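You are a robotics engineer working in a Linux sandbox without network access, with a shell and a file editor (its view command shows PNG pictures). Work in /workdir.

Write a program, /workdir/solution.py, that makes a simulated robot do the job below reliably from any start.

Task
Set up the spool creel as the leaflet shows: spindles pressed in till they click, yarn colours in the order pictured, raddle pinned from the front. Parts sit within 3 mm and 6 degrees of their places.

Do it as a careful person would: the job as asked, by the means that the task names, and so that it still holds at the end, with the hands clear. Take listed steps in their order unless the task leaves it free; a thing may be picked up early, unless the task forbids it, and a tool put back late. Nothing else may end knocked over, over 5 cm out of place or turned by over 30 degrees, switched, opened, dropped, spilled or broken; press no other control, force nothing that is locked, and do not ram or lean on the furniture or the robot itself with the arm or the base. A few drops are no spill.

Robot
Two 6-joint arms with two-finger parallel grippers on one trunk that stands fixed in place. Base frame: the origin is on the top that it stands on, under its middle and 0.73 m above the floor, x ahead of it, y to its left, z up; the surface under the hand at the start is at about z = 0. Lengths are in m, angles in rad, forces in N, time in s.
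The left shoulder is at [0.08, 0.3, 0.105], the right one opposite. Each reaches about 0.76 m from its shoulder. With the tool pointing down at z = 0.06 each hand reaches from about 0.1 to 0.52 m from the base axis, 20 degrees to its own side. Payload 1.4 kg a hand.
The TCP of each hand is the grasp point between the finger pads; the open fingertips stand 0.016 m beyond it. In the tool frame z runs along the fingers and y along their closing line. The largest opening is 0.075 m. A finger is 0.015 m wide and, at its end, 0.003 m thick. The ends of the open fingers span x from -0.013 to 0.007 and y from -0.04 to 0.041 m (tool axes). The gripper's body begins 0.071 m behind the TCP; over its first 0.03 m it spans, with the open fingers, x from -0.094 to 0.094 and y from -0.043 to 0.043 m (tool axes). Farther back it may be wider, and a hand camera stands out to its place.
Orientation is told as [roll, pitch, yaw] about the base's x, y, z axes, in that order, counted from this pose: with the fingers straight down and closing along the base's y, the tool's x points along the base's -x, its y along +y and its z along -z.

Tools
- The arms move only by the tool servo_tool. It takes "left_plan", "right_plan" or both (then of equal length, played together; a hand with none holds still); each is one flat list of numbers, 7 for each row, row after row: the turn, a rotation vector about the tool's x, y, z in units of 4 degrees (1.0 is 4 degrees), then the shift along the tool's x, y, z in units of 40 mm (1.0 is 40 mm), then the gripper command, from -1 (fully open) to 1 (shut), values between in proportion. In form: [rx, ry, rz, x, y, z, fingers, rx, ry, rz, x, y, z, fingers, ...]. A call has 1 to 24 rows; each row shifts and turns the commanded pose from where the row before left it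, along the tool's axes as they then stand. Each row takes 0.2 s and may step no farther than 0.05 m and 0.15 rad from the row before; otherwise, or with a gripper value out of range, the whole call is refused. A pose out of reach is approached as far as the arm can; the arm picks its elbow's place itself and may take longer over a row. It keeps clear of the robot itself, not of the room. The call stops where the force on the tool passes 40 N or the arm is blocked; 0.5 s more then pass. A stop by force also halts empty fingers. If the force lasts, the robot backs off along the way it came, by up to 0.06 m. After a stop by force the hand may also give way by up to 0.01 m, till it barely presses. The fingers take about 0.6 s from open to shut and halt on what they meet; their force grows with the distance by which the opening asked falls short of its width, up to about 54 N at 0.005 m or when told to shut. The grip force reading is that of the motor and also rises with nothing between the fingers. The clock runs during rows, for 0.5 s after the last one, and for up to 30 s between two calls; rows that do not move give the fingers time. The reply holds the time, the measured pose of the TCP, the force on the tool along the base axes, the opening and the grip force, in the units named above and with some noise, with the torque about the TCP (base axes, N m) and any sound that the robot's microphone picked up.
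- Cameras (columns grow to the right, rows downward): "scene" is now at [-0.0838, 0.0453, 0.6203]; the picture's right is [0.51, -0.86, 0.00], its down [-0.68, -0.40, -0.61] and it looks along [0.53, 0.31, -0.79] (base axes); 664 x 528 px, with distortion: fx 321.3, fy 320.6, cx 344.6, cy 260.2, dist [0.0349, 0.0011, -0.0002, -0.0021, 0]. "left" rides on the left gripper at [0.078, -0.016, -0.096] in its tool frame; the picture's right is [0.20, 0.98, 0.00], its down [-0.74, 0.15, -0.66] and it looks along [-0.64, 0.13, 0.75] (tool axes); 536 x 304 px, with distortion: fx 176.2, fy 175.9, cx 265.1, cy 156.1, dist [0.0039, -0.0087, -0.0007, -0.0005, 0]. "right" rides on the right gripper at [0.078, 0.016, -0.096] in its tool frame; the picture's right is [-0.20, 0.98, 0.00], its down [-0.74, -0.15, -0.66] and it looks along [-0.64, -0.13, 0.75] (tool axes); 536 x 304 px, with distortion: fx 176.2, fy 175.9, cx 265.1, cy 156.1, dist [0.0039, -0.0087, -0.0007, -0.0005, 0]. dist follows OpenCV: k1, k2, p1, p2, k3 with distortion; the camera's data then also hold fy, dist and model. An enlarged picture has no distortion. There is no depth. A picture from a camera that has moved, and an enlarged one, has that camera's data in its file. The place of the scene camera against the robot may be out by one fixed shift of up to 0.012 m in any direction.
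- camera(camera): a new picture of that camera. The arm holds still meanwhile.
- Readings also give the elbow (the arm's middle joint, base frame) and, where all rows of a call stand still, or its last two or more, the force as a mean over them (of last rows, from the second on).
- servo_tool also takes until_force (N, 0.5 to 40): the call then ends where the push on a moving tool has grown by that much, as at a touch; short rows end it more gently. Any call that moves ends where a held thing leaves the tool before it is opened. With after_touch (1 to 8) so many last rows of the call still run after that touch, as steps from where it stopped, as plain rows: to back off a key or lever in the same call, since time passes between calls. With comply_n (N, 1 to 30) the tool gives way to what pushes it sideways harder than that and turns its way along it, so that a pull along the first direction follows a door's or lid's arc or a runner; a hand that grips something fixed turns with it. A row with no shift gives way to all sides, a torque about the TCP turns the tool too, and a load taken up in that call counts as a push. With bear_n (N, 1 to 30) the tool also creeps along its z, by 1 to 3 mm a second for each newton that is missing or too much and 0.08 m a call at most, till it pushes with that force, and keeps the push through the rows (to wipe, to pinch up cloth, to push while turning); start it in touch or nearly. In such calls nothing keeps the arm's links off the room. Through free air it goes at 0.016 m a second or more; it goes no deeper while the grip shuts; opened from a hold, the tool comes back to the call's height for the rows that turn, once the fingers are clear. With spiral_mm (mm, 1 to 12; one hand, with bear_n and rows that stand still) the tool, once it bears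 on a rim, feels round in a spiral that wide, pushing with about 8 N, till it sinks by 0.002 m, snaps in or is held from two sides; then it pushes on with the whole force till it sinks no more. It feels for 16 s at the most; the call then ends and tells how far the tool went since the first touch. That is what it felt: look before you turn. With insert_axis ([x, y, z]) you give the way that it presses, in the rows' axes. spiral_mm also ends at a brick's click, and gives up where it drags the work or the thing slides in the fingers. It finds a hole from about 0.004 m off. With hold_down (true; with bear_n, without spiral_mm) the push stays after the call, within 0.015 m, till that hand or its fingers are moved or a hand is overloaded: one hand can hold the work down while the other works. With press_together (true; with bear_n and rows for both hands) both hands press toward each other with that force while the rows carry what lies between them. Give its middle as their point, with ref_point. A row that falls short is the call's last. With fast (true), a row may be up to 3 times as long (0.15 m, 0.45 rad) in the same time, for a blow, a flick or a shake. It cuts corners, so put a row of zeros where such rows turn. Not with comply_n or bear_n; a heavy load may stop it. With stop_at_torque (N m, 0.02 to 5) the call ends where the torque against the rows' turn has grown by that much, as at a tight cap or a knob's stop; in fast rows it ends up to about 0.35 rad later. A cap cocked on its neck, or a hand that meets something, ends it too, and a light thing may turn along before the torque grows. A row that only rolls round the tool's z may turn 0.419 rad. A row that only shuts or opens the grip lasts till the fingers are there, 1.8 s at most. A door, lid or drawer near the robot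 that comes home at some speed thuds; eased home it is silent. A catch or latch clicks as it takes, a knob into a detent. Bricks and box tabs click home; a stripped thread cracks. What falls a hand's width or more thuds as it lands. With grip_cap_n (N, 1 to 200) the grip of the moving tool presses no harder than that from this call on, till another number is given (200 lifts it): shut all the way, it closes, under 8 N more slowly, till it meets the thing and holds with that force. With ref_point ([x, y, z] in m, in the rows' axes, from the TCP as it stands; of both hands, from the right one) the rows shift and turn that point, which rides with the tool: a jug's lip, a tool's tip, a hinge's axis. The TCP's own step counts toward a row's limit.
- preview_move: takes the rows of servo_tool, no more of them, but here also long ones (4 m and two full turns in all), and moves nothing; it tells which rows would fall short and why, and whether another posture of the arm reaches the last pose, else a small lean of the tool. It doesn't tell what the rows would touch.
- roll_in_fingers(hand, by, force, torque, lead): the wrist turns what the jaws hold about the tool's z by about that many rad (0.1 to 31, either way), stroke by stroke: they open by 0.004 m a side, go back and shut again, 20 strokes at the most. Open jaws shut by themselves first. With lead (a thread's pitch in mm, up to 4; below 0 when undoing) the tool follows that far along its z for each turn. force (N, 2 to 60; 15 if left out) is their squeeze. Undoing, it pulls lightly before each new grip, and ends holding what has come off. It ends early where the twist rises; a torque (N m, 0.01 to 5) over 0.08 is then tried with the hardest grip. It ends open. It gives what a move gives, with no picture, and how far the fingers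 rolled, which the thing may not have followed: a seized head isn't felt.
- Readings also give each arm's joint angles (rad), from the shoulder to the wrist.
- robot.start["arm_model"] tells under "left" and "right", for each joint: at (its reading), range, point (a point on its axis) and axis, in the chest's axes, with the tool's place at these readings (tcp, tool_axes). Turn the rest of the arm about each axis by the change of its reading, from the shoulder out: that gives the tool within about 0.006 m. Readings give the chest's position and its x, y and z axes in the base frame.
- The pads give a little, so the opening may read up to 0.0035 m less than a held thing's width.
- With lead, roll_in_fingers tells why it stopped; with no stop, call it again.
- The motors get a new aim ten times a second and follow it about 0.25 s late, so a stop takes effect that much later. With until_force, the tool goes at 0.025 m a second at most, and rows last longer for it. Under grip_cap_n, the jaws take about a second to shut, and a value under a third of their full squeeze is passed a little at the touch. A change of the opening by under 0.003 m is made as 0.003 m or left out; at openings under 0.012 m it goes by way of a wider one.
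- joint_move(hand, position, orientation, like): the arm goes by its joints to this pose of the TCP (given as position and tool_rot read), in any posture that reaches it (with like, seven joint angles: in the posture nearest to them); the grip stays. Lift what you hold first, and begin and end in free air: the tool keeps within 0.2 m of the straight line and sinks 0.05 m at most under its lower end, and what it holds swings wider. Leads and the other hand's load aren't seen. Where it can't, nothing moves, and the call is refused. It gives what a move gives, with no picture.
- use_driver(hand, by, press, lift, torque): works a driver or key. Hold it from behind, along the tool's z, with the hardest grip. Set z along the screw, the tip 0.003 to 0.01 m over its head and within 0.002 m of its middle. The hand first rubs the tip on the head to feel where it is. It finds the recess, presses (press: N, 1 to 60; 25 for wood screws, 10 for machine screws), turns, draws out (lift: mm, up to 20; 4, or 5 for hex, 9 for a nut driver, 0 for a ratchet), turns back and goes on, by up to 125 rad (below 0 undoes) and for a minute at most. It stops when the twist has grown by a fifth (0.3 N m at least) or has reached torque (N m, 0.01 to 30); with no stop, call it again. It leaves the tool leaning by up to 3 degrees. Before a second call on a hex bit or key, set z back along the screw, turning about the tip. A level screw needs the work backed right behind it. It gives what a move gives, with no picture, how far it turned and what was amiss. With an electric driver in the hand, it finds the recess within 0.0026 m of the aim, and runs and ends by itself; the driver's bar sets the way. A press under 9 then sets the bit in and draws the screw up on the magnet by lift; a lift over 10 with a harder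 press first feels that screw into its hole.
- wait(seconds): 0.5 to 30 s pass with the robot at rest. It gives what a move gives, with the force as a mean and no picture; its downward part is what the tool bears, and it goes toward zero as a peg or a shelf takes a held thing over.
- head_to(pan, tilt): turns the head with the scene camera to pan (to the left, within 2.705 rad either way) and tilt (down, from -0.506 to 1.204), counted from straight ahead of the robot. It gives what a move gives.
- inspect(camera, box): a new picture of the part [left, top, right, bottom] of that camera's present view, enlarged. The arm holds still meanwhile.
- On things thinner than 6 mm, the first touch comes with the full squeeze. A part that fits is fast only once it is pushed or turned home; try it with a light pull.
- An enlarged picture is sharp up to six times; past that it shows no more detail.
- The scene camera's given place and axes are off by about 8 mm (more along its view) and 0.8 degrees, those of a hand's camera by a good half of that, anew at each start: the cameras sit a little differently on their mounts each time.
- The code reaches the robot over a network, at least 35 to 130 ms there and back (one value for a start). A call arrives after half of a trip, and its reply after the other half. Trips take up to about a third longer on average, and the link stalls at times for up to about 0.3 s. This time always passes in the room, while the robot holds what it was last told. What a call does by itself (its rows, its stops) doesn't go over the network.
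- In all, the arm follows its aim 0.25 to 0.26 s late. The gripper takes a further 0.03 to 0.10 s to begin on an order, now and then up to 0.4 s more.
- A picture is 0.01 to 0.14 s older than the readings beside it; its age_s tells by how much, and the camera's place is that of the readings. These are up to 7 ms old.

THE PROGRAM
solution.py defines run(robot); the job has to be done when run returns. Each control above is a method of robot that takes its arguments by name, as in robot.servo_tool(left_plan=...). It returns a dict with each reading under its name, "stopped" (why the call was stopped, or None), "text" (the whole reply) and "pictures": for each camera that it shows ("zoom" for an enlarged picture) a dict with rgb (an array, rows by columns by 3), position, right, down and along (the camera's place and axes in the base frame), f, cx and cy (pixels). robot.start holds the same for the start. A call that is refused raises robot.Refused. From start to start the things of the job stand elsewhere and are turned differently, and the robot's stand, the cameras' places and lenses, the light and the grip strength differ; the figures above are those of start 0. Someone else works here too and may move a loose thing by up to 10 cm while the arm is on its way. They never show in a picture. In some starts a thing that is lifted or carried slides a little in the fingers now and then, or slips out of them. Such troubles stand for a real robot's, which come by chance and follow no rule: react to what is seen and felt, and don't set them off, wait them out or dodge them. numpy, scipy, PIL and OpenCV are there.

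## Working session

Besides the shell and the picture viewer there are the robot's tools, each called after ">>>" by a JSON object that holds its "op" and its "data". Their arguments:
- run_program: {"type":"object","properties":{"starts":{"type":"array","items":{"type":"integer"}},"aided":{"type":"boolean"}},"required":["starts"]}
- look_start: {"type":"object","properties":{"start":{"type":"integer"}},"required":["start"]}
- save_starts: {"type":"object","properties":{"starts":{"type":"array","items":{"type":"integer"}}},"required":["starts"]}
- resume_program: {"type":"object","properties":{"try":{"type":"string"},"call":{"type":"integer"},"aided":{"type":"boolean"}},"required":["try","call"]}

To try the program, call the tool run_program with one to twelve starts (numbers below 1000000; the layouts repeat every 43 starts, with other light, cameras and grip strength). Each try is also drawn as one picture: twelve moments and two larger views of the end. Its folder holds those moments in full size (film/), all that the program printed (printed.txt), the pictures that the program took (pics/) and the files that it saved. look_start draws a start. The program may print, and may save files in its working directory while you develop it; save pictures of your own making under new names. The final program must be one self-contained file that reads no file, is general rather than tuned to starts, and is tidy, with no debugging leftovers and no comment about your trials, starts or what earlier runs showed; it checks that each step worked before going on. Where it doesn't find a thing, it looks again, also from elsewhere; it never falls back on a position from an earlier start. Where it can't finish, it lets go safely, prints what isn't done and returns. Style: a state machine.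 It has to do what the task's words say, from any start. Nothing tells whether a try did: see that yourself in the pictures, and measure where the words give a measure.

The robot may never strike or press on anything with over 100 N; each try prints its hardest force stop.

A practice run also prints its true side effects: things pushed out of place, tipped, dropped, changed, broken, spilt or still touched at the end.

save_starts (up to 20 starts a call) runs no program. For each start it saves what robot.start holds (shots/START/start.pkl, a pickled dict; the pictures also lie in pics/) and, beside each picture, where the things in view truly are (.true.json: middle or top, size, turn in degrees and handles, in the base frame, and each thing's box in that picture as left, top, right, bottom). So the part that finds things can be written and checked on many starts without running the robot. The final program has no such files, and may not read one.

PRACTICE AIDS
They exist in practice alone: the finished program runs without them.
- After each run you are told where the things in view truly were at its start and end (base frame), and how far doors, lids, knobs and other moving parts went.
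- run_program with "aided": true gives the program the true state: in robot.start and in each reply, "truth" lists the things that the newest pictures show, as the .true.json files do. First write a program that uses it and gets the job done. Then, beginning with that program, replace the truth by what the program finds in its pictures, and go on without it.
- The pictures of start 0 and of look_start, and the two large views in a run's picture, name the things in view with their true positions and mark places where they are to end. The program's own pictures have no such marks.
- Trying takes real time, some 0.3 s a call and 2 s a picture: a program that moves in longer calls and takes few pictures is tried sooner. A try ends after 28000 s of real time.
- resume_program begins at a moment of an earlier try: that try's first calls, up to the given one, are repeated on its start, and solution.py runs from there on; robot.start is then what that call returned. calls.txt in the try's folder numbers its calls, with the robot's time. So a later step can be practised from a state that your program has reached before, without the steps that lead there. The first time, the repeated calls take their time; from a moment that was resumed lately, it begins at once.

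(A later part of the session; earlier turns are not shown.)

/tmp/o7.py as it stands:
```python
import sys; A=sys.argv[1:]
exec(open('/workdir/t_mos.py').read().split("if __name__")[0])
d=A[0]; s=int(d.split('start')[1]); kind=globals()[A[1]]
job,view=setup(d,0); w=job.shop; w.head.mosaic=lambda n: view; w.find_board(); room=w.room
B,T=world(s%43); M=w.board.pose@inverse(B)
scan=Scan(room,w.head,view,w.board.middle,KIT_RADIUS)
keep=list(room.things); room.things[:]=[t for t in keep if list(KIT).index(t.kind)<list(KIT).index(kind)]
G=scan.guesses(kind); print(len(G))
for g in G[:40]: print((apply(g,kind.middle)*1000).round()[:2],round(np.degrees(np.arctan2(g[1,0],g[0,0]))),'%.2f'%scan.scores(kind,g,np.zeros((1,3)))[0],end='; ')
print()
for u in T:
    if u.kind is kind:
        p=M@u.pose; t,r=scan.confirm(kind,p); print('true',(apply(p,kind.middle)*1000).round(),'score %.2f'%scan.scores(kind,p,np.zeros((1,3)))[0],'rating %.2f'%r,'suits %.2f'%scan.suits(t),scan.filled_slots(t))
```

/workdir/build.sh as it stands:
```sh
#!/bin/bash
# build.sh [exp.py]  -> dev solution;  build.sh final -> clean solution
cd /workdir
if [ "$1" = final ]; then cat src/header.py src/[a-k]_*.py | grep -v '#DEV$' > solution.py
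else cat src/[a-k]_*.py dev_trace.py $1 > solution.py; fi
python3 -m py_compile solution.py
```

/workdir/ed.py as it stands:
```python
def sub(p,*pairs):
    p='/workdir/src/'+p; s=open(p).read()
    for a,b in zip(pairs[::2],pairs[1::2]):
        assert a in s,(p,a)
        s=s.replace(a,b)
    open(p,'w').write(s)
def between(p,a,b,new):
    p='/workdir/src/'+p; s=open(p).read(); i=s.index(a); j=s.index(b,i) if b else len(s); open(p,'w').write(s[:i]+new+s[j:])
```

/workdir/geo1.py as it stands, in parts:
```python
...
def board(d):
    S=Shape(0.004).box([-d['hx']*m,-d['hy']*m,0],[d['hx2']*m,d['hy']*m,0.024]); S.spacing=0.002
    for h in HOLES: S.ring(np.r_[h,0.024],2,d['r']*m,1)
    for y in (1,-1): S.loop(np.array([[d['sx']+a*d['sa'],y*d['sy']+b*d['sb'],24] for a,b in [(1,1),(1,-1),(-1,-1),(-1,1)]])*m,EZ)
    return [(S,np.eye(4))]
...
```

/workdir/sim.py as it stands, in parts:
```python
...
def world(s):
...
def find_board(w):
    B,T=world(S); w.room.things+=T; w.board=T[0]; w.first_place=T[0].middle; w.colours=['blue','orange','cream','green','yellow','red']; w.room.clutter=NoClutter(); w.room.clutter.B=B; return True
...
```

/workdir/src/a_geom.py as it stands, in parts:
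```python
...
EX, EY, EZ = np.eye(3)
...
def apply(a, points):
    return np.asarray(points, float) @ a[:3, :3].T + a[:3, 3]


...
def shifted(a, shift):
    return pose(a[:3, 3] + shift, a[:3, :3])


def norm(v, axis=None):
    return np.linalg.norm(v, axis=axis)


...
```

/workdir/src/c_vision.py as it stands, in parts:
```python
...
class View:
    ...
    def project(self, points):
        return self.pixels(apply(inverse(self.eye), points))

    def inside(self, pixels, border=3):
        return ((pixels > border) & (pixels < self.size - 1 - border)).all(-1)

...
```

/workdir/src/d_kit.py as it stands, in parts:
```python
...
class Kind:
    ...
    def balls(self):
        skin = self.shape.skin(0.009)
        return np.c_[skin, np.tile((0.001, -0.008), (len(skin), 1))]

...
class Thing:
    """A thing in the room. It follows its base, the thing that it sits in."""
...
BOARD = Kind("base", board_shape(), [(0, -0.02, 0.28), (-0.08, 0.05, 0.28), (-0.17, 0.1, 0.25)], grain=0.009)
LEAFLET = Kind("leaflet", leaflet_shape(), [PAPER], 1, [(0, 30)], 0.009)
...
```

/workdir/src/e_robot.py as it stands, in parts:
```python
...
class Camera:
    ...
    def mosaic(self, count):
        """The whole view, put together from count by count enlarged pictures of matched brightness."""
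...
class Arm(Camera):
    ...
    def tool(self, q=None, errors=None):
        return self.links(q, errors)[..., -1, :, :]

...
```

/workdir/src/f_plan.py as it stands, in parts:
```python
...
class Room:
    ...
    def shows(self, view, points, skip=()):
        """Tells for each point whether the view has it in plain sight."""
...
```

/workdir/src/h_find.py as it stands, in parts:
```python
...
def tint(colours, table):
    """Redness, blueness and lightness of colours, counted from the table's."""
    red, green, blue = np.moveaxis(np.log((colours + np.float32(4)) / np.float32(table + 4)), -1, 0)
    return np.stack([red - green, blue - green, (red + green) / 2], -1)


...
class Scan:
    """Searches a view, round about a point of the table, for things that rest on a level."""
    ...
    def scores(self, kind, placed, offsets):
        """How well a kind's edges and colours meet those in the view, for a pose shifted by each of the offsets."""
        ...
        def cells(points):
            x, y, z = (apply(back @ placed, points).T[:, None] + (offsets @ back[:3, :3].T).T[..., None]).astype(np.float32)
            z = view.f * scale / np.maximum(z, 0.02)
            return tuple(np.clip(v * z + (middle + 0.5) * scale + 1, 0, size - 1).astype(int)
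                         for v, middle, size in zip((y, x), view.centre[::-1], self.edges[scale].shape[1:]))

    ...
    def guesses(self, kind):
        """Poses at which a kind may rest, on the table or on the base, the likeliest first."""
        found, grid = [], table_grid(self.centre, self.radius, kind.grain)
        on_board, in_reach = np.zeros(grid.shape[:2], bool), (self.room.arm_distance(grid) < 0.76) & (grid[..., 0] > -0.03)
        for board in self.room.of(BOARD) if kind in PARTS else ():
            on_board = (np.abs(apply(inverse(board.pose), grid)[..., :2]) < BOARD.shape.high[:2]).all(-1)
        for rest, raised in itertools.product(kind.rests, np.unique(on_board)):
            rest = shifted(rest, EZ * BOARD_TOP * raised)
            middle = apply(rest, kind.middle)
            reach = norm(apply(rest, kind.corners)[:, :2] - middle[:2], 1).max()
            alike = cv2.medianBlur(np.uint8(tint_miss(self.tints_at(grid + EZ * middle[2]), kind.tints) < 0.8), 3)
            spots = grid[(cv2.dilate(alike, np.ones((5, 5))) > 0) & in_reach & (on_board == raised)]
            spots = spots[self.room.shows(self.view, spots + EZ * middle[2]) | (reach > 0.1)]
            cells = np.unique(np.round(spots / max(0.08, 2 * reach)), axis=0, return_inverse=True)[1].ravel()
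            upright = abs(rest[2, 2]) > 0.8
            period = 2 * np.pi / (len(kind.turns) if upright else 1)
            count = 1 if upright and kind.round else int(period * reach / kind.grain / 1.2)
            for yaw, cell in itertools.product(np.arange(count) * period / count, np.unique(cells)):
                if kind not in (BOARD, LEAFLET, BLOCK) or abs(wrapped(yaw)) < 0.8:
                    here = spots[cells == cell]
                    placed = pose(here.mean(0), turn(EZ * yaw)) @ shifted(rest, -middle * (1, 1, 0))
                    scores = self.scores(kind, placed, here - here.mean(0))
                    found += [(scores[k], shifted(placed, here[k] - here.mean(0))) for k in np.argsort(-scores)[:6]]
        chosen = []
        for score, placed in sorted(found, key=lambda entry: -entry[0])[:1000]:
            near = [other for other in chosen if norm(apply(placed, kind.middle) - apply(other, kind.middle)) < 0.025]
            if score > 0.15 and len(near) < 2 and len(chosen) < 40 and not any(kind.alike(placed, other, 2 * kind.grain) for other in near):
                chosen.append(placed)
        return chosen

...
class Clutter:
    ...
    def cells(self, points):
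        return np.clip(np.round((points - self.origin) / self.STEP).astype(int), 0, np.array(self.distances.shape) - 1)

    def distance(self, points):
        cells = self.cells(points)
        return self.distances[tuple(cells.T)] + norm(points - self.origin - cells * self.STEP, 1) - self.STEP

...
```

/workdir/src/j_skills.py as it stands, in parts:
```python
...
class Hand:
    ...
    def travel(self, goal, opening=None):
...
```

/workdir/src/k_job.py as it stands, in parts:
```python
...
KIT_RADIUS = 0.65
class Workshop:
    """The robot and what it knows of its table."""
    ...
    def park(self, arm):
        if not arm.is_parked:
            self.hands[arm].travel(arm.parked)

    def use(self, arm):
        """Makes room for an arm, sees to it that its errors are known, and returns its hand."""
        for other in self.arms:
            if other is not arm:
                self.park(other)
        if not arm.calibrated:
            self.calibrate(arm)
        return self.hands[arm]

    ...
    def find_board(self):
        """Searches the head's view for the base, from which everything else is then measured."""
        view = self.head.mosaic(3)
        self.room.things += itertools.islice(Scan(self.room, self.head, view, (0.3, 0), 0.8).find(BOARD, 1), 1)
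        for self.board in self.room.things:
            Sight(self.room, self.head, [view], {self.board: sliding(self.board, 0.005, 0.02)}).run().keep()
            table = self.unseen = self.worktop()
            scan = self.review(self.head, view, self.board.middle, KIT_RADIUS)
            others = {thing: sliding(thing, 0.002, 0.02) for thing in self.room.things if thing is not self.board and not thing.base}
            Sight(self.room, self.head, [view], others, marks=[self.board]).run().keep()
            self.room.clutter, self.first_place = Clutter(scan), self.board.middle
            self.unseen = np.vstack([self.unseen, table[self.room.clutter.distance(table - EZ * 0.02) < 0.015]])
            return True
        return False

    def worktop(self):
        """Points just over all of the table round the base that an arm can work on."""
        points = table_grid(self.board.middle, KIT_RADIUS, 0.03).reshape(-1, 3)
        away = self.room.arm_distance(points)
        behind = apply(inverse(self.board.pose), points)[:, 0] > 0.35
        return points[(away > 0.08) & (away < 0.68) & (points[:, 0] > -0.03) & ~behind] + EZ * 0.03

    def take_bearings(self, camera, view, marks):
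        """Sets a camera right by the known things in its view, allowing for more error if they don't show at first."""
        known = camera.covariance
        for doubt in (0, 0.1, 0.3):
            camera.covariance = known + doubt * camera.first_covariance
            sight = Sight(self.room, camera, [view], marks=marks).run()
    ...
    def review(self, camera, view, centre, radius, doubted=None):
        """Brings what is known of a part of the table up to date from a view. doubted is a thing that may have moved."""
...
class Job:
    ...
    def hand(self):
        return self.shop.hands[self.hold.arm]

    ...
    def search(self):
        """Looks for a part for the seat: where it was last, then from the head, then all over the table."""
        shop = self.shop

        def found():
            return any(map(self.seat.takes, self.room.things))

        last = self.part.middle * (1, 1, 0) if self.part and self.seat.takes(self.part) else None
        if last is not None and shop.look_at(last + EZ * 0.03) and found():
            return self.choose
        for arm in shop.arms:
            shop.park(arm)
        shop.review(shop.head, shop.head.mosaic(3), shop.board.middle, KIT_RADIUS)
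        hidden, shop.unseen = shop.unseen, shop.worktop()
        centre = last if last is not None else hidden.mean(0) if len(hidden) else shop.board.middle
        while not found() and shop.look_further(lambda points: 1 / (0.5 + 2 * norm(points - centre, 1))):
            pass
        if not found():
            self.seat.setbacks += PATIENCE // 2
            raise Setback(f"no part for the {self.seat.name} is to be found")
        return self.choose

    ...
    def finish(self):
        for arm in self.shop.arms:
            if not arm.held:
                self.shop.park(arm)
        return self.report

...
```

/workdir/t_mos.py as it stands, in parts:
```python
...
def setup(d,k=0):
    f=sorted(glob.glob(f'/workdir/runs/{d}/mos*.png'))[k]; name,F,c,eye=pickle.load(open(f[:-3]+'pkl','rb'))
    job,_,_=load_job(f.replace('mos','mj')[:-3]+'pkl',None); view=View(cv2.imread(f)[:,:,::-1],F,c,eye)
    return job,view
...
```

View /workdir/view/a.png

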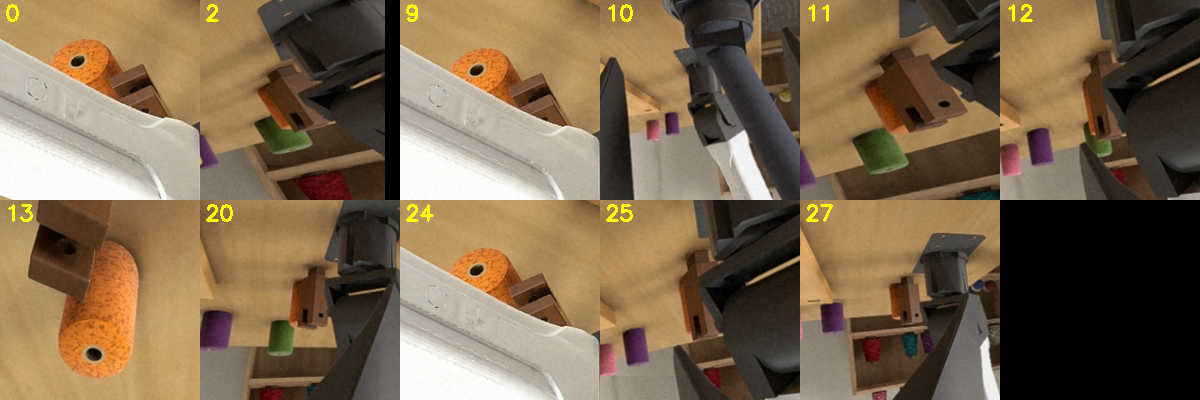

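```bash
cd /workdir; cat > /tmp/e1.py <<'E'
from ed import *
sub('h_find.py','''                    found += [(scores[k], shifted(placed, here[k] - here.mean(0))) for k in np.argsort(-scores)[:6]]
''','''                    for apart in (0.008, 0.025, 0.025, 0.025, 0.025):
                        k = scores.argmax()
                        found.append((scores[k], shifted(placed, here[k] - here.mean(0))))
                        scores[norm(here - here[k], 1) < apart] = 0
''','(grid[..., 0] > -0.03)','(grid[..., 0] > -0.01)')
E
PYTHONPATH=. python3 /tmp/e1.py; ./build.sh >/dev/null; python3 /tmp/o7.py 050_start57 RACK | tail -3
cat > /tmp/o8.py <<'E'
import sys; A=sys.argv[1:]
exec(open('/workdir/t_mos.py').read().split("if __name__")[0])
for d in A:
  job,view=setup(d,0); w=job.shop; s=int(d.split('start')[1]); B,T=world(s%43); w.board=Thing(BOARD,B); room=w.room
  P=w.worktop(); hid=P[~room.shows(view,P)&view.inside(view.project(P))]
  out=[]
  for arm in w.arms:
    near=hid[norm(hid-arm.stand[:3,3],1)<0.45]; r=[]
    for q in [(-.5,.4,-.45,1.45),(-.9,.4,-.45,1.45),(-1.2,.4,-.45,1.45),(-.9,.55,-.75,1.45),(-.5,.55,-.75,1.45),(0,.55,-.75,1.45),(0,-.1,.03,1.2)]:
      arm.q=np.r_[q,0,0]; arm.q[0]*=np.sign(arm.parked[0]); r.append(int(room.shows(view,near).sum()))
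    arm.q=arm.parked; out.append((len(near),r))
  print(d,(B[:2,3]*1000).round(),len(P),(~view.inside(view.project(P))).sum(),out)
for q in [(-.9,.4,-.45,1.45),(-.9,.55,-.75,1.45)]: print(w.arms[0].tool(np.r_[q,0,0])[:3,3])
E
python3 /tmp/o8.py 050_start1 050_start39 050_start15 050_start17 050_start2 047_start78 048_start56 048_start52
```

```text
[447.  57.] 0 0.35; [452.  47.] 0 0.34; [447.  72.] 0 0.29; [492. 302.] 0 0.30; [492. 302.] 172 0.28; [492. 352.] 176 0.29; [497. 357.] 0 0.27; [497. 392.] 176 0.27; [497. 432.] 0 0.26; [742. 587.] 111 0.26; [497. 327.] 4 0.26; [752. 592.] 111 0.26; [377.  57.] 0 0.23; [452.  92.] 0 0.22; [497. 227.] 4 0.24; [447.  27.] 176 0.24; [452.  17.] 0 0.24; [497. 392.] 169 0.23; [447. 142.] 4 0.23; [517. 367.] 15 0.23; [487. 227.] 172 0.23; [522. 367.] 19 0.22; [507. 262.] 11 0.20; [447. 107.] 4 0.19; [382.  57.] 4 0.21; [487. 262.] 172 0.22; [762.  47.] 88 0.12; [252.  37.] 0 0.21; [377.  92.] 176 0.19; [287.  37.] 172 0.21; [772.  47.] 88 0.10; [402.  62.] 15 0.20; [512. 287.] 107 0.17; [252. 157.] 0 0.20; [452. 152.] 92 0.20; [257. 162.] 4 0.18; [512. 232.] 15 0.19; [522.  52.] 100 0.19; [472. 152.] 172 0.19; [292.  42.] 169 0.18; 
true [377.  57.   9.] score 0.26 rating 1.01 suits 0.81 3
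true [447.  57.   9.] score 0.36 rating 1.15 suits 1.00 3
050_start1 [258. 310.] 829 1 [(62, [61, 61, 61, 61, 61, 60, 55]), (0, [0, 0, 0, 0, 0, 0, 0])]
050_start39 [308. 360.] 871 11 [(59, [57, 58, 58, 58, 57, 56, 52]), (0, [0, 0, 0, 0, 0, 0, 0])]
050_start15 [308. 110.] 940 22 [(58, [57, 57, 58, 57, 57, 56, 51]), (10, [9, 10, 10, 10, 9, 8, 5])]
050_start17 [308. 160.] 934 0 [(60, [59, 59, 59, 59, 59, 58, 52]), (16, [13, 14, 14, 14, 13, 11, 8])]
050_start2 [308. 210.] 921 37 [(60, [58, 59, 59, 59, 58, 57, 52]), (0, [0, 0, 0, 0, 0, 0, 0])]
047_start78 [308.  60.] 941 0 [(53, [51, 52, 53, 52, 51, 50, 43]), (31, [29, 30, 30, 30, 29, 28, 21])]
048_start56 [308. -40.] 944 22 [(36, [34, 34, 35, 34, 34, 32, 25]), (35, [32, 34, 34, 34, 32, 32, 25])]
048_start52 [ 308. -240.] 914 6 [(4, [2, 3, 3, 3, 2, 1, 1]), (59, [57, 58, 58, 58, 57, 56, 50])]
[0.28 0.02 0.18]
[ 0.32 -0.03  0.2 ]
```

```bash
cd /workdir; cat > /tmp/e1.py <<'E'
from ed import *
sub('k_job.py','''    def use(self, arm):
        """Makes room for an arm, sees to it that its errors are known, and returns its hand."""
        for other in self.arms:
            if other is not arm:
                self.park(other)
''','''    def park_all(self, but=None):
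        for arm in self.arms:
            if arm is not but and not arm.held:
                self.park(arm)

    def use(self, arm):
        """Makes room for an arm, sees to it that its errors are known, and returns its hand."""
        self.park_all(arm)
''','''table[self.room.clutter.distance(table - EZ * 0.02) < 0.015]])
            return True
        return False
''','''table[self.room.clutter.distance(table - EZ * 0.02) < 0.015]])
            self.look_behind_arms(view)
            return True
        return False

    def look_behind_arms(self, view):
        """Swings each parked arm that hides some of the table in the head's view round to the front, and looks there."""
        points = self.worktop()
        hidden = points[view.inside(view.project(points)) & ~self.room.shows(view, points, self.room.things)]
        for arm in self.arms:
            behind = hidden[norm(hidden - arm.stand[:3, 3], 1) < 0.4]
            if len(behind) > 20:
                self.park_all(arm)
                self.hands[arm].travel(arm.parked * (-0.25, 1, 1, 1, 1, 1))
                self.review(self.head, self.head.mosaic(3), behind.mean(0), 0.25)
''','''        for arm in shop.arms:
            shop.park(arm)
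        shop.review(shop.head, shop.head.mosaic(3), shop.board.middle, KIT_RADIUS)
''','''        shop.park_all()
        view = shop.head.mosaic(3)
        shop.review(shop.head, view, shop.board.middle, KIT_RADIUS)
        if not found():
            shop.look_behind_arms(view)
''','''        for arm in self.shop.arms:
            if not arm.held:
                self.shop.park(arm)
        return self.report''','''        self.shop.park_all()
        return self.report''')
E
PYTHONPATH=. python3 /tmp/e1.py; sed -n 215,320p src/e_robot.py; cat src/j_skills.py | sed -n 1,150p
```

```text
        """Moves through free air, straight in the joints and easing into each goal."""
        for goal in goals:
            note('   sweep', self.name[0], self.q, '->', goal)  #DEV
            fine = tool_pose(np.linspace(self.q, goal, 21))
            steps = np.array([gap(a, b) for a, b in itertools.pairwise(fine)])
            count = int(30 * max(norm(steps[:, :3], 1).max() / 0.044, norm(steps[:, 3:], 1).max() / 0.14)) + 2
            shares = np.minimum(np.arange(1, count + 3)[:, None] / count, 1)
            reply = self.play(self.led(self.q + (3 * shares ** 2 - 2 * shares ** 3) * (goal - self.q)), opening)
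            if reply["stopped"] or norm(gap(self.read, tool_pose(goal))[:3]) > 0.025:
                raise Setback("the arm was stopped on its way")

    def line(self, goal, stride):
        """Joint angles along a straight line from the tool to a pose."""
        start = self.tool()
        step = gap(start, goal)
        count = int(max(norm(step[:3]) / stride, norm(step[3:]) / (5 * stride))) + 1
        return self.joints(np.array([nudged(start, share * step) for share in np.minimum(np.arange(1, count + 2) / count, 1)]))

    def slide(self, goal, stride=0.01, **options):
        return self.play(self.led(self.line(goal, stride)), **options)

    def back_off(self, goal, stride=0.01):
        """Moves the tool toward a pose as far as the joints reach."""
        path = list(itertools.takewhile(lambda q: joint_room(q) > -0.02, self.line(goal, stride)))
        if path:
            self.play(self.led(np.array(path + path[-1:])))

    def levers(self, point):
        """How each joint shifts and turns a point of the tool."""
        here, *moved = self.tool(self.q + 1e-5 * np.vstack([np.zeros(6), np.eye(6)])) @ pose(point)
        return np.array([gap(here, there) for there in moved]) / 1e-5

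    def steer(self, point, steps, shifts, **options):
        """Takes a point of the tool through small steps and shifts from where it is.

        The wrist is soft and sticks, so it takes part in the steps alone; the three stiff joints make the shifts.
        """
        levers = self.levers(point)
        path = self.q + np.linalg.solve(levers.T, np.transpose(steps)).T
        path[:, :3] += np.linalg.solve(levers[:3, :3].T, np.transpose(shifts)).T
        return self.play(self.led(path), comply_n=30, **options)

    def stir(self, frame, point, first, last, widths):
        """Lowers a point of the tool along a frame's z, circling lightly so that what it leads finds its way in.

        The heights first and last are counted from where it is; widths are two shifts and a turn.
        """
        shares = np.minimum(np.arange(1, 25) / 20, 1)
        angles, swell = 2 * np.pi * 3 * shares, np.sqrt(np.sin(np.pi * shares).clip(0))
        heights = first + (last + 0.002 - first) * shares - np.r_[np.zeros(20), 0.001, 0.002, 0.002, 0.002]
        steps = np.hstack([np.outer(values, frame[:3, 2]) for values in (heights, widths[2] * swell * np.sin(1.6 * angles))])
        shifts = (widths[:2] * swell[:, None] * np.c_[np.cos(angles), np.sin(angles)]) @ frame[:3, :2].T
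        self.steer(point, steps, shifts, free=False)

    def settle(self, goal, point=(0, 0, 0), within=0.0007, lean=0.015, calls=5, **options):
        """Brings the tool to a pose, judged at one of its points."""
        for left in range(calls, 0, -1):
            miss = gap(self.tool() @ pose(point), goal @ pose(point))
            askew = norm(miss[3:]) > lean and left > calls / 2
            if norm(miss[:3]) < within and not askew:
                return
            if norm(miss[:3]) > 0.006 or norm(miss[3:]) > 0.05:
                reply = self.slide(goal, **options)
            else:
                reply = self.steer(point, [miss * askew] * 2, [miss[:3] * (not askew)] * 2, **options)
            if reply["stopped"]:
                raise Setback("the hand met something")

    def press(self, goal, point, direction, most):
        """Aims farther and farther beyond a pose, until the push at a point of the tool is that hard or something clicks."""
        rest, lean = self.joints(goal), self.levers(point)[:, :3] / self.STIFFNESS[:, None]
        asked = direction * min(most, 16)
        for _ in range(7):
            aim = rest + lean @ asked
            reply = self.play(self.aim + np.outer((0.35, 0.7, 1, 1), aim - self.aim), free=False)
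            felt = -self.force @ direction
            note('push', asked, gap(goal @ pose(point), self.tool() @ pose(point))[:3] * 1000, self.force)  #DEV
            if self.clicked or reply["stopped"] or felt > most - 1 or norm(asked) > 2.5 * most:
                return
            aside = self.force + felt * direction
            asked = asked + direction * np.clip(1.6 * (most - felt), 4, 12) + 0.6 * unit(aside) * max(norm(aside) - 4, 0)

    def haul(self, shift):
        """Shifts the tool against a drag, in short steps that each make up for how far the joints have given."""
        start = self.tool()
        for _ in range(30):
            done = (self.tool() - start)[:3, 3] @ unit(shift)
            if done > norm(shift) - 0.002 or norm(self.force) > 30:
                break
            wanted = self.joints(shifted(start, unit(shift) * min(done + 0.005, norm(shift))))
            self.play([self.aim + wanted - self.q] * 2, free=False)
        self.relax()

    def relax(self):
        """Lets the joints give way until the hand bears on nothing."""
        for _ in range(4):
            before = self.read
            self.play([self.q] * 2, free=False)
            if norm(gap(before, self.read)[:3]) < 0.001:
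                return

    def set_fingers(self, opening, **options):
        return self.play([self.aim] * 3, opening, **options)


# ----------------------------------------------------------------------------------------------
# Handling one part with one arm
# ----------------------------------------------------------------------------------------------

FIRM_GRIP = np.array([0.001, 0.0003, 0.001, 0.005, 0.015, 0.005])
LOOSE_GRIP = np.array([0.004, 0.0005, 0.004, 0.01, 0.08, 0.02])
SLIPPED_GRIP = np.array([0.008, 0.0005, 0.012, 0.015, 0.25, 0.03])


class Hand:
    """The skills of an arm that is guided by its own camera. refuge is the last pose at which it was clear."""

    def __init__(self, room, arm):
        self.room, self.arm, self.refuge = room, arm, None

    def travel(self, goal, opening=None):
        arm = self.arm
        opening = arm.asked if opening is None else opening
        way = self.room.way(arm, goal, arm.opening if arm.held else max(opening, arm.opening))
        if way is None:
            raise Setback("there is no clear way")
        self.refuge = None
        arm.sweep(*way, opening=opening)
        self.refuge = arm.tool()

    def get_clear(self):
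        """Backs out of whatever the hand has got into; returns the part that has left its fingers, if one has."""
        arm, slipped = self.arm, None
        if arm.held:
            arm.set_fingers(0, free=False)
            if arm.opening < 0.003:
                slipped, arm.held = arm.held, None
        refuge, self.refuge = self.refuge, None
        if refuge is not None and norm(gap(arm.tool(), refuge)[:3]) > 0.004:
            arm.back_off(refuge, 0.005)
        return slipped

    def views(self, close):
        return [self.arm.picture(), self.arm.picture_of(close)]

    def measure(self, part, shifts, near=()):
        """Measures a part that stands or lies up to about so far from its known place, and those near it."""
        views = self.views(part.corners())
        for shift in shifts:
            loose = {thing: sliding(thing, shift, min(20 * shift, 0.15)) for thing in (part, *near)}
            sight = Sight(self.room, self.arm, views, loose).run()
            missed = [thing for thing in near if sight.misses(thing)] if sight.sees(part) else [part]
            if not missed:
                sight.keep()
                return sight
        raise Lost(missed[0])

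    def size_up(self, part):
        """Measures a part and its neighbours before the fingers go between them."""
        near = [thing for thing in self.room.things
                if thing is not part and thing.kind in PARTS and not thing.base and norm(thing.middle - part.middle) < 0.16]
        self.measure(part, (0.003, 0.01), near)

    def sight_of(self, board, views, loose, grip=None):
        """Fits views of the base and of things on it. Where they fit badly, the things have given more or the base has slid."""
        given = {thing: 6 * spreads for thing, spreads in loose.items() if thing.home}
        best, judged = Sight(self.room, self.arm, views, loose, grip, [board]).run(), [board, *given]
        for wider in (given, {board: sliding(board, 0.002, 0.016)}, {board: sliding(board, 0.008, 0.05)}):
            if wider and any(best.count.get(thing, 0) >= 40 and best.mean_support([thing]) < 0.65 for thing in judged):
                other = Sight(self.room, self.arm, views, {**wider, **loose, **wider}, grip, [board]).run()
                best = other if other.mean_support(judged) > best.mean_support(judged) + 0.06 else best
        if best.misses(board) and best.mean_support(judged) < 0.5:
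            raise Lost(board)
        return best

    def check_grip(self, close=None, loose=None, board=None):
        """Measures how the held part sits in the fingers, along with the things on the base that it is to meet."""
        arm, part, loose = self.arm, self.arm.held, loose or {}
        if arm.opening < 0.003:
            raise Lost(part)
        views = self.views(part.corners() if close is None else close)
        for grip in (FIRM_GRIP, LOOSE_GRIP, SLIPPED_GRIP):
            sight = self.sight_of(board, views, loose, grip) if board else Sight(self.room, arm, views, loose, grip).run()
            if sight.sees(part):
                return sight.keep()
        raise Setback(f"the {part.name} doesn't show in the fingers")

    def close_on(self, part, tool, width):
        """From the standoff, closes the fingers on a part; returns how far it lay from where they were to have it."""
        arm = self.arm
        arm.settle(part.pose @ tool @ pose(-EZ * 0.022), within=0.002, calls=2)
        self.measure(part, (0.001, 0.004))
        for _ in range(4):
            arm.settle(part.pose @ tool, PAD, 0.001, calls=3)
            self.measure(part, (0.001, 0.004))
            miss = gap(pose(PAD), inverse(arm.tool()) @ part.pose @ tool @ pose(PAD))
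            if norm(miss[:3]) < 0.0015 and norm(miss[3:]) < 0.03:
                break
        note('pre-close', miss * 1000, part.local[:3, 3] * 1000 if part.base else '')  #DEV
        arm.set_fingers(0, free=False, grip_cap_n=part.kind.squeeze)
        if not -0.005 < arm.opening - width < 0.002:
            self.let_go(width + SLACK)
            raise Lost(part)
        return miss

    def drag(self, spool, hold, shift):
        """Slides the base over the table by a spool on it."""
        arm, board, width = self.arm, spool.base, hold.grasp.width
        tool = inverse(spool.pose) @ hold.tool
        self.travel(arm.joints(hold.tool @ pose(-EZ * STANDOFF)), width + SLACK)
        self.measure(spool, (0.003, 0.01))
        self.close_on(spool, tool, width)
        before, self.refuge = arm.tool(), None
        try:
            arm.haul(shift)
        finally:
            board.pose = shifted(board.pose, (arm.tool() - before)[:3, 3] * (0.8, 0.8, 0))
            self.let_go(width + SLACK)
        self.measure(board, (0.005, 0.015))

    def push_out(self, pin, tool, goal):
        """Pushes a pin from behind with the shut fingers to a pose farther out of its block."""
        arm, placed = self.arm, inverse(pin.base.pose) @ goal
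        for _ in range(2):
            arm.settle(pin.pose @ pose(-EZ * 0.007) @ tool, PAD, 0.001, calls=3)
            self.measure(pin, (0.001, 0.004))
        arm.slide(pin.base.pose @ placed @ pose(EZ * 0.003) @ tool, 0.002, free=False)
        arm.back_off(self.refuge)
        pin.local = placed
        self.measure(pin, (0.003, 0.006))
        note('pushed out', depth_in_block(pin) * 1000)  #DEV
        if pin.local[0, 3] > placed[0, 3] + 0.003:
            raise Setback("the pin doesn't slide in its block")

    def grasp(self, part, grasp, source):
        """From the standoff, takes the part out of its place."""
        arm, tool = self.arm, grasp.tool
        miss = self.close_on(part, tool, grasp.width)
        part.sit_in(None)
        arm.held, arm.grip = part, nudged(pose(PAD), miss * (1, 0, 1, 0, 1, 0)) @ pose(-PAD) @ inverse(tool)
        g0 = arm.grip  #DEV
        self.refuge = shifted(arm.tool(), source.way)
        if arm.slide(self.refuge, 0.005)["stopped"]:
            raise Setback(f"the {part.name} doesn't come free")
        arm.settle(self.refuge, PAD, 0.003, 0.1, 2)
        self.check_grip()
        note('grip off', gap(g0, arm.grip) * 1000, 'w', arm.opening * 1000)  #DEV

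    def let_go(self, opening):
        """Opens the fingers and backs them off."""
        self.arm.set_fingers(opening)
        self.arm.held, self.refuge = None, self.arm.tool() @ pose(-EZ * STANDOFF)
        self.arm.back_off(self.refuge)
```

```bash
cd /workdir; grep -nE "SETBACK|CHOOSE.*post|FOUND post" runs/050_start36/out.txt | cut -c1-150 | head -40
```

```text
12:[18 22s] FOUND post holder 0.94 [233. 105.   9.] yaw 1  
14:[18 22s] FOUND post 0.90 [375. -88.  43.] yaw 24  
15:[18 22s] FOUND post 0.68 [132.  40.  12.] yaw -54 lying 
742:[572 721s] CHOOSE left post left tilt 30 w30 at [ 0.  0. 75.] cost 1.6 
795:[615 770s] CHOOSE right post right tilt -90 w30 at [ 0.  6. 39.] cost 11.4 via
832:[650 823s] CHOOSE right post right tilt 60 w30 at [-0. -8. 74.] cost 4.7 
840:[657 839s] SETBACK grasp the hand met something
844:[658 841s] CHOOSE right post right tilt 60 w30 at [-0. -8. 59.] cost 5.1 
850:[662 844s] SETBACK grasp the hand met something
854:[663 846s] CHOOSE right post right tilt 60 w30 at [-0. -8. 74.] cost 5.2 
860:[667 850s] SETBACK grasp the hand met something
864:[668 852s] CHOOSE right post right tilt 60 w30 at [-0. -8. 59.] cost 5.6 
870:[672 856s] SETBACK grasp the hand met something
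874:[673 857s] CHOOSE right post right tilt 60 w30 at [-0. -8. 74.] cost 5.7 
880:[677 862s] SETBACK grasp the hand met something
884:[678 863s] CHOOSE right post right tilt 60 w30 at [-0. -8. 59.] cost 6.1 
892:[691 874s] SETBACK grasp the hand met something
896:[692 876s] CHOOSE right post right tilt 60 w30 at [-0. -8. 74.] cost 6.2 
906:[710 892s] SETBACK grasp the hand met something
910:[711 895s] CHOOSE right post right tilt 60 w30 at [-0. -8. 59.] cost 6.6 
919:[726 908s] SETBACK grasp the hand met something
923:[727 911s] CHOOSE right post right tilt 60 w30 at [-0. -8. 74.] cost 6.6 
934:[741 924s] SETBACK grasp the hand met something
```

```bash
cd /workdir; sed -n 818,856p runs/050_start36/out.txt | cut -c1-260; tail -n 12 runs/050_start36/printed.txt | cut -c1-200; ls runs/050_start36/film | head -20
```

```text
[638 811s]    sweep r [ 1.31 -0.1   0.26  1.38  0.03 -1.33] -> [ 1.31 -0.04  0.62  0.96  0.03 -1.33]
[639 811s]    true forked post [166. -81.  38.] -6.0 90
[640 813s]    true forked post [166. -81.  38.] -11.0 90
[641 813s]    pic 162 r f152 r8 post 0.89/223 base 0.85/238 holder 0.95/260 block 0.84/208 | [-1.4 -1.4 -1.6 -0.1  0.3 -0.3] [ 0.  -0.1 -0.  -0.  -0.3 -0.1]
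[642 813s]    true forked post [166. -80.  15.] -92.0 90
[643 815s]    true forked post [166. -81.  14.] -125.0 90
[643 816s]    r 2 rows {'comply_n': 30} err [-2.65 -1.44 -1.95] [-6 -5 -3 -3 -4 -3] F [0.5 4.7 0. ] w 29.6 g 59.8  
[644 816s]    true forked post [167. -83.  12.] -122.0 90
[645 818s]    true forked post [167. -83.  12.] -119.0 90
[646 819s]    true forked post [168. -84.  12.] -121.0 90
[647 820s]    true forked post [168. -84.  12.] 152.0 90
[650 823s]    pic 163 r f152 r12 post 0.87/260 base 0.84/260 holder 0.97/260 block 0.81/202 rack 0.85/56 | [ 0.5 -0.2 -0.3 -0.2  0.  -0.1] [ 0.5 -2.6  0.   0.   0.  -0.8]
[650 823s] STATE choose cpu 92 wall 1416 mem 309
[650 823s] STATE plan cpu 92 wall 1416 mem 309
[650 823s] CHOOSE right post right tilt 60 w30 at [-0. -8. 74.] cost 4.7 
[650 823s] STATE reach cpu 92 wall 1416 mem 309
[650 823s]    sweep r [ 1.3  -0.08  0.55  1.07  0.03 -1.33] -> [ 1.29 -0.1   0.37  1.27  0.03 -1.33]
[651 826s]    sweep r [ 1.29 -0.11  0.38  1.27  0.03 -1.34] -> [0.46 0.13 0.33 1.37 0.46 0.91]
[653 835s]    sweep r [0.46 0.13 0.32 1.34 0.49 0.91] -> [0.46 0.19 0.47 1.17 0.46 0.91]
[656 836s]    pic 164 r f152 r12 post 0.62/251 base 0.61/15 holder 0.94/164 block 0.88/134 rack 0.87/240 rack 0.86/206 | [ 3.  -0.3  4.3  1.4 -0.9 -0.8] [ 0.1  0.1  0.   0.   0.  -0. ]
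[656 836s] STATE grasp cpu 92 wall 1429 mem 309
[657 839s]    r 6 rows  err [19.07 15.32 18.97] [ 15  37  44  26 -60   0] F [ 2.1  0.6 15.8] w 47.0 g 0.1  6 (right hand): the force on the tool passed its limit at 49 N (the reading ['the force on the tool passed its limit at 49 N (the readings are from after
[657 839s] SETBACK grasp the hand met something
[657 839s] STATE recover cpu 92 wall 1431 mem 309
[658 841s] STATE choose cpu 92 wall 1433 mem 309
[658 841s] STATE plan cpu 92 wall 1433 mem 309
[658 841s] CHOOSE right post right tilt 60 w30 at [-0. -8. 59.] cost 5.1 
[658 841s] STATE reach cpu 93 wall 1433 mem 309
[658 841s]    sweep r [0.47 0.2  0.47 1.11 0.49 0.92] -> [0.5  0.17 0.51 1.15 0.46 0.96]
[661 842s]    pic 165 r f152 r11 post 0.60/242 holder 0.86/160 block 0.87/135 rack 0.89/205 rack 0.88/179 | [ 3.1 -0.7 -0.1  0.2 -0.8 -0.4] [ 0.1 -0.1  0.   0.   0.   0.1]
[661 842s] STATE grasp cpu 93 wall 1437 mem 309
[662 844s]    r 5 rows  err [27.56  4.9  14.36] [27 38 64 10 27 25] F [ 0.4  0.5 13.6] w 47.3 g 0.0  4 (right hand): the force on the tool passed its limit at 58 N (the reading ['the force on the tool passed its limit at 58 N (the readings are from after the s
[662 844s] SETBACK grasp the hand met something
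[662 844s] STATE recover cpu 93 wall 1439 mem 309
[663 846s] STATE choose cpu 93 wall 1440 mem 309
[663 846s] STATE plan cpu 93 wall 1440 mem 309
[663 846s] CHOOSE right post right tilt 60 w30 at [-0. -8. 74.] cost 5.2 
[663 846s] STATE reach cpu 94 wall 1441 mem 309
[663 846s]    sweep r [0.51 0.19 0.51 1.07 0.49 0.93] -> [0.47 0.21 0.47 1.18 0.45 0.91]
Setback in 'grasp': the hand met something
Setback in 'grasp': the hand met something
Setback in 'grasp': the hand met something
Setback in 'grasp': the hand met something
Setback in 'grasp': the hand met something
Setback in 'grasp': the hand met something
Setback in 'grasp': the hand met something
Setback in 'grasp': the hand met something
Setback in 'grasp': the hand met something
Not done: right post, raddle, left pin, right pin
00_0s.png
01_24s.png
02_92s.png
03_131s.png
04_167s.png
05_233s.png
06_300s.png
07_409s.png
08_510s.png
09_631s.png
10_863s.png
11_939s.png
```

View /workdir/runs/050_start36/film.png

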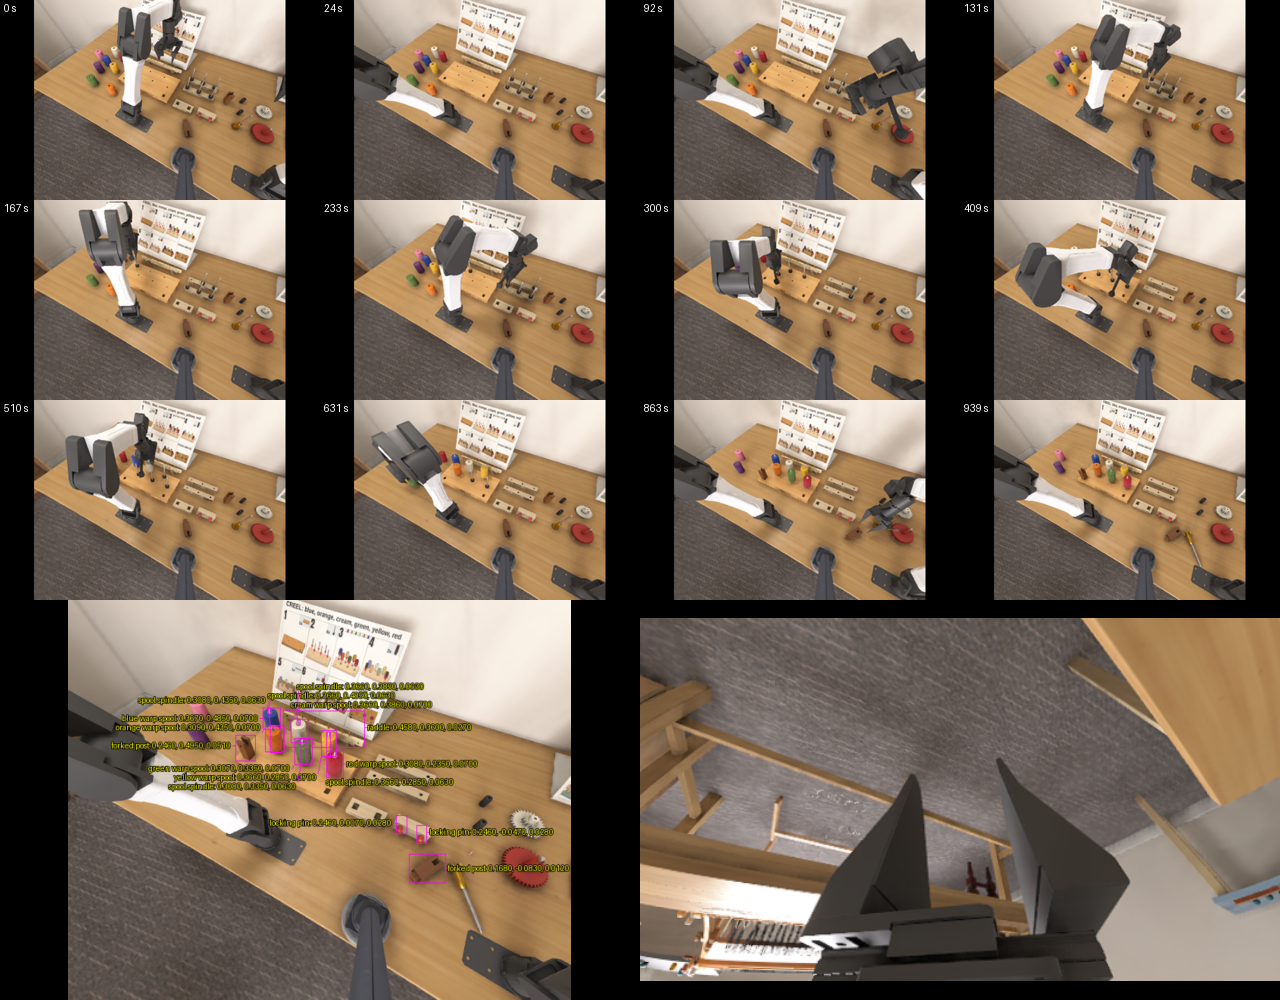

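```bash
cd /workdir; ./build.sh >/dev/null; grep -n -i "clutter" sim.py stub.py why.py | cut -c1-220; cat simall.sh sim2.sh; cat > /tmp/o9.py <<'E'
import sys; A=sys.argv[1:]
exec(open('/workdir/t_mos.py').read().split("if __name__")[0])
Workshop.look_behind_arms=lambda *a: None
ims=[]
for d in A:
  job,view=setup(d,0); w=job.shop; w.head.mosaic=lambda n: view; w.find_board(); c=w.room.clutter
  pickle.dump((c.solid,c.bare,c.origin,c.eye,w.board.pose),open('/workdir/view/clut_%d.pkl'%(int(d.split('start')[1])%43),'wb'))
  h=c.solid.sum(-1); b=c.bare
  im=np.dstack([np.uint8(np.clip(h*18,0,255)),np.uint8((b>0)*50+(b>.04)*40),np.uint8(np.clip(h*18,0,255))])
  for t in w.room.things:
    p=c.cells(apply(t.pose,t.kind.balls[:,:3])); im[p[:,0],p[:,1]]=(0,200,200) if t.kind is not LEAFLET else (0,120,120)
  im=cv2.resize(im[:70,20:180][::-1,::-1],None,fx=4,fy=4,interpolation=0); cv2.putText(im,d,(5,20),0,.6,(255,255,255),1); ims.append(im)
cv2.imwrite('/workdir/view/a.png',np.vstack([np.hstack(ims[i:i+2]) for i in range(0,len(ims),2)]))
E
python3 /tmp/o9.py 050_start36 050_start17 047_start78 048_start52
```

```text
sim.py:37:class NoClutter:
sim.py:54:    B,T=world(S); w.room.things+=T; w.board=T[0]; w.first_place=T[0].middle; w.colours=['blue','orange','cream','green','yellow','red']; w.room.clutter=NoClutter(); w.room.clutter.B=B; return True
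#!/bin/bash
cd /workdir; L=${@:-$(seq 0 42)}; echo $L | tr ' ' '\n' | OMP_NUM_THREADS=1 xargs -P2 -n4 python3 sim.py 2>&1 | sort -n > /tmp/sim.txt
grep -E "Not done|!|via|Error" /tmp/sim.txt | sed 's/no grasp gets a part to the/NG/g; s/there is no //g' | cut -c1-250; echo "ok: $(grep -c 'set up' /tmp/sim.txt)"
#!/bin/bash
cd /workdir; F=$1; shift; L=${@:-$(seq 0 42)}; echo $L | tr ' ' '\n' | OMP_NUM_THREADS=1 xargs -P2 -n3 python3 sim2.py $F 2>&1 | sort -n | cut -c1-200
```

View /workdir/view/a.png

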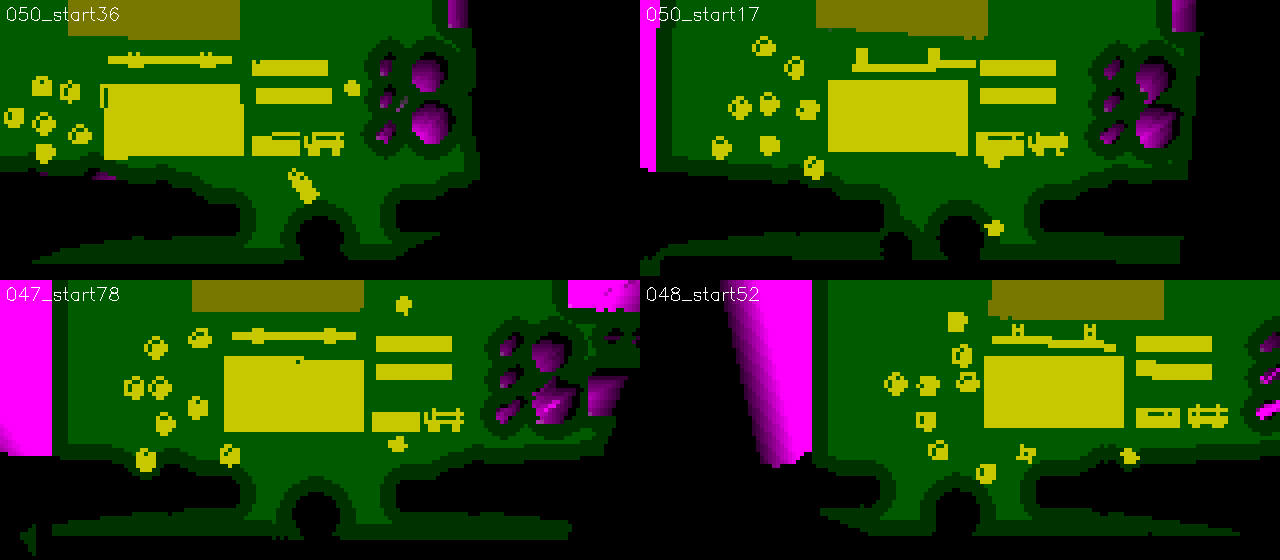

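```bash
cd /workdir; cat > /tmp/o10.py <<'E'
import sys; A=sys.argv[1:]
exec(open('/workdir/t_mos.py').read().split("if __name__")[0])
ims=[]
for d in A:
  job,view=setup(d,0); w=job.shop; s=int(d.split('start')[1]); B,T=world(s%43)
  P=apply(B,(-0.06,-0.53,0.06)); x,y=view.project(P[None])[0].astype(int)
  scan=Scan(w.room,w.head,view,B[:3,3],0.65)
  t=tint(view.smooth,scan.table); contrast=cv2.morphologyEx(t[...,2],cv2.MORPH_GRADIENT,np.ones((3,3)))
  m=np.dstack([np.uint8(norm(t[...,:2],-1)>.25)*255,np.uint8(contrast>.25)*255,np.uint8(contrast>.12)*255])
  cut=lambda im: np.pad(im,((110,110),(110,110),(0,0)))[y:y+220,x:x+220]
  ims.append(np.vstack([cut(view.rgb),cut(m)]))
cv2.imwrite('/workdir/view/a.png',np.vstack([np.hstack(ims[i:i+6]) for i in range(0,len(ims),6)])[:,:,::-1])
E
python3 /tmp/o10.py 050_start36 050_start17 047_start78 050_start1 050_start2 050_start6 050_start15 050_start28 050_start39 050_start41 048_start8 046_start98
```

```text
(no output)
```

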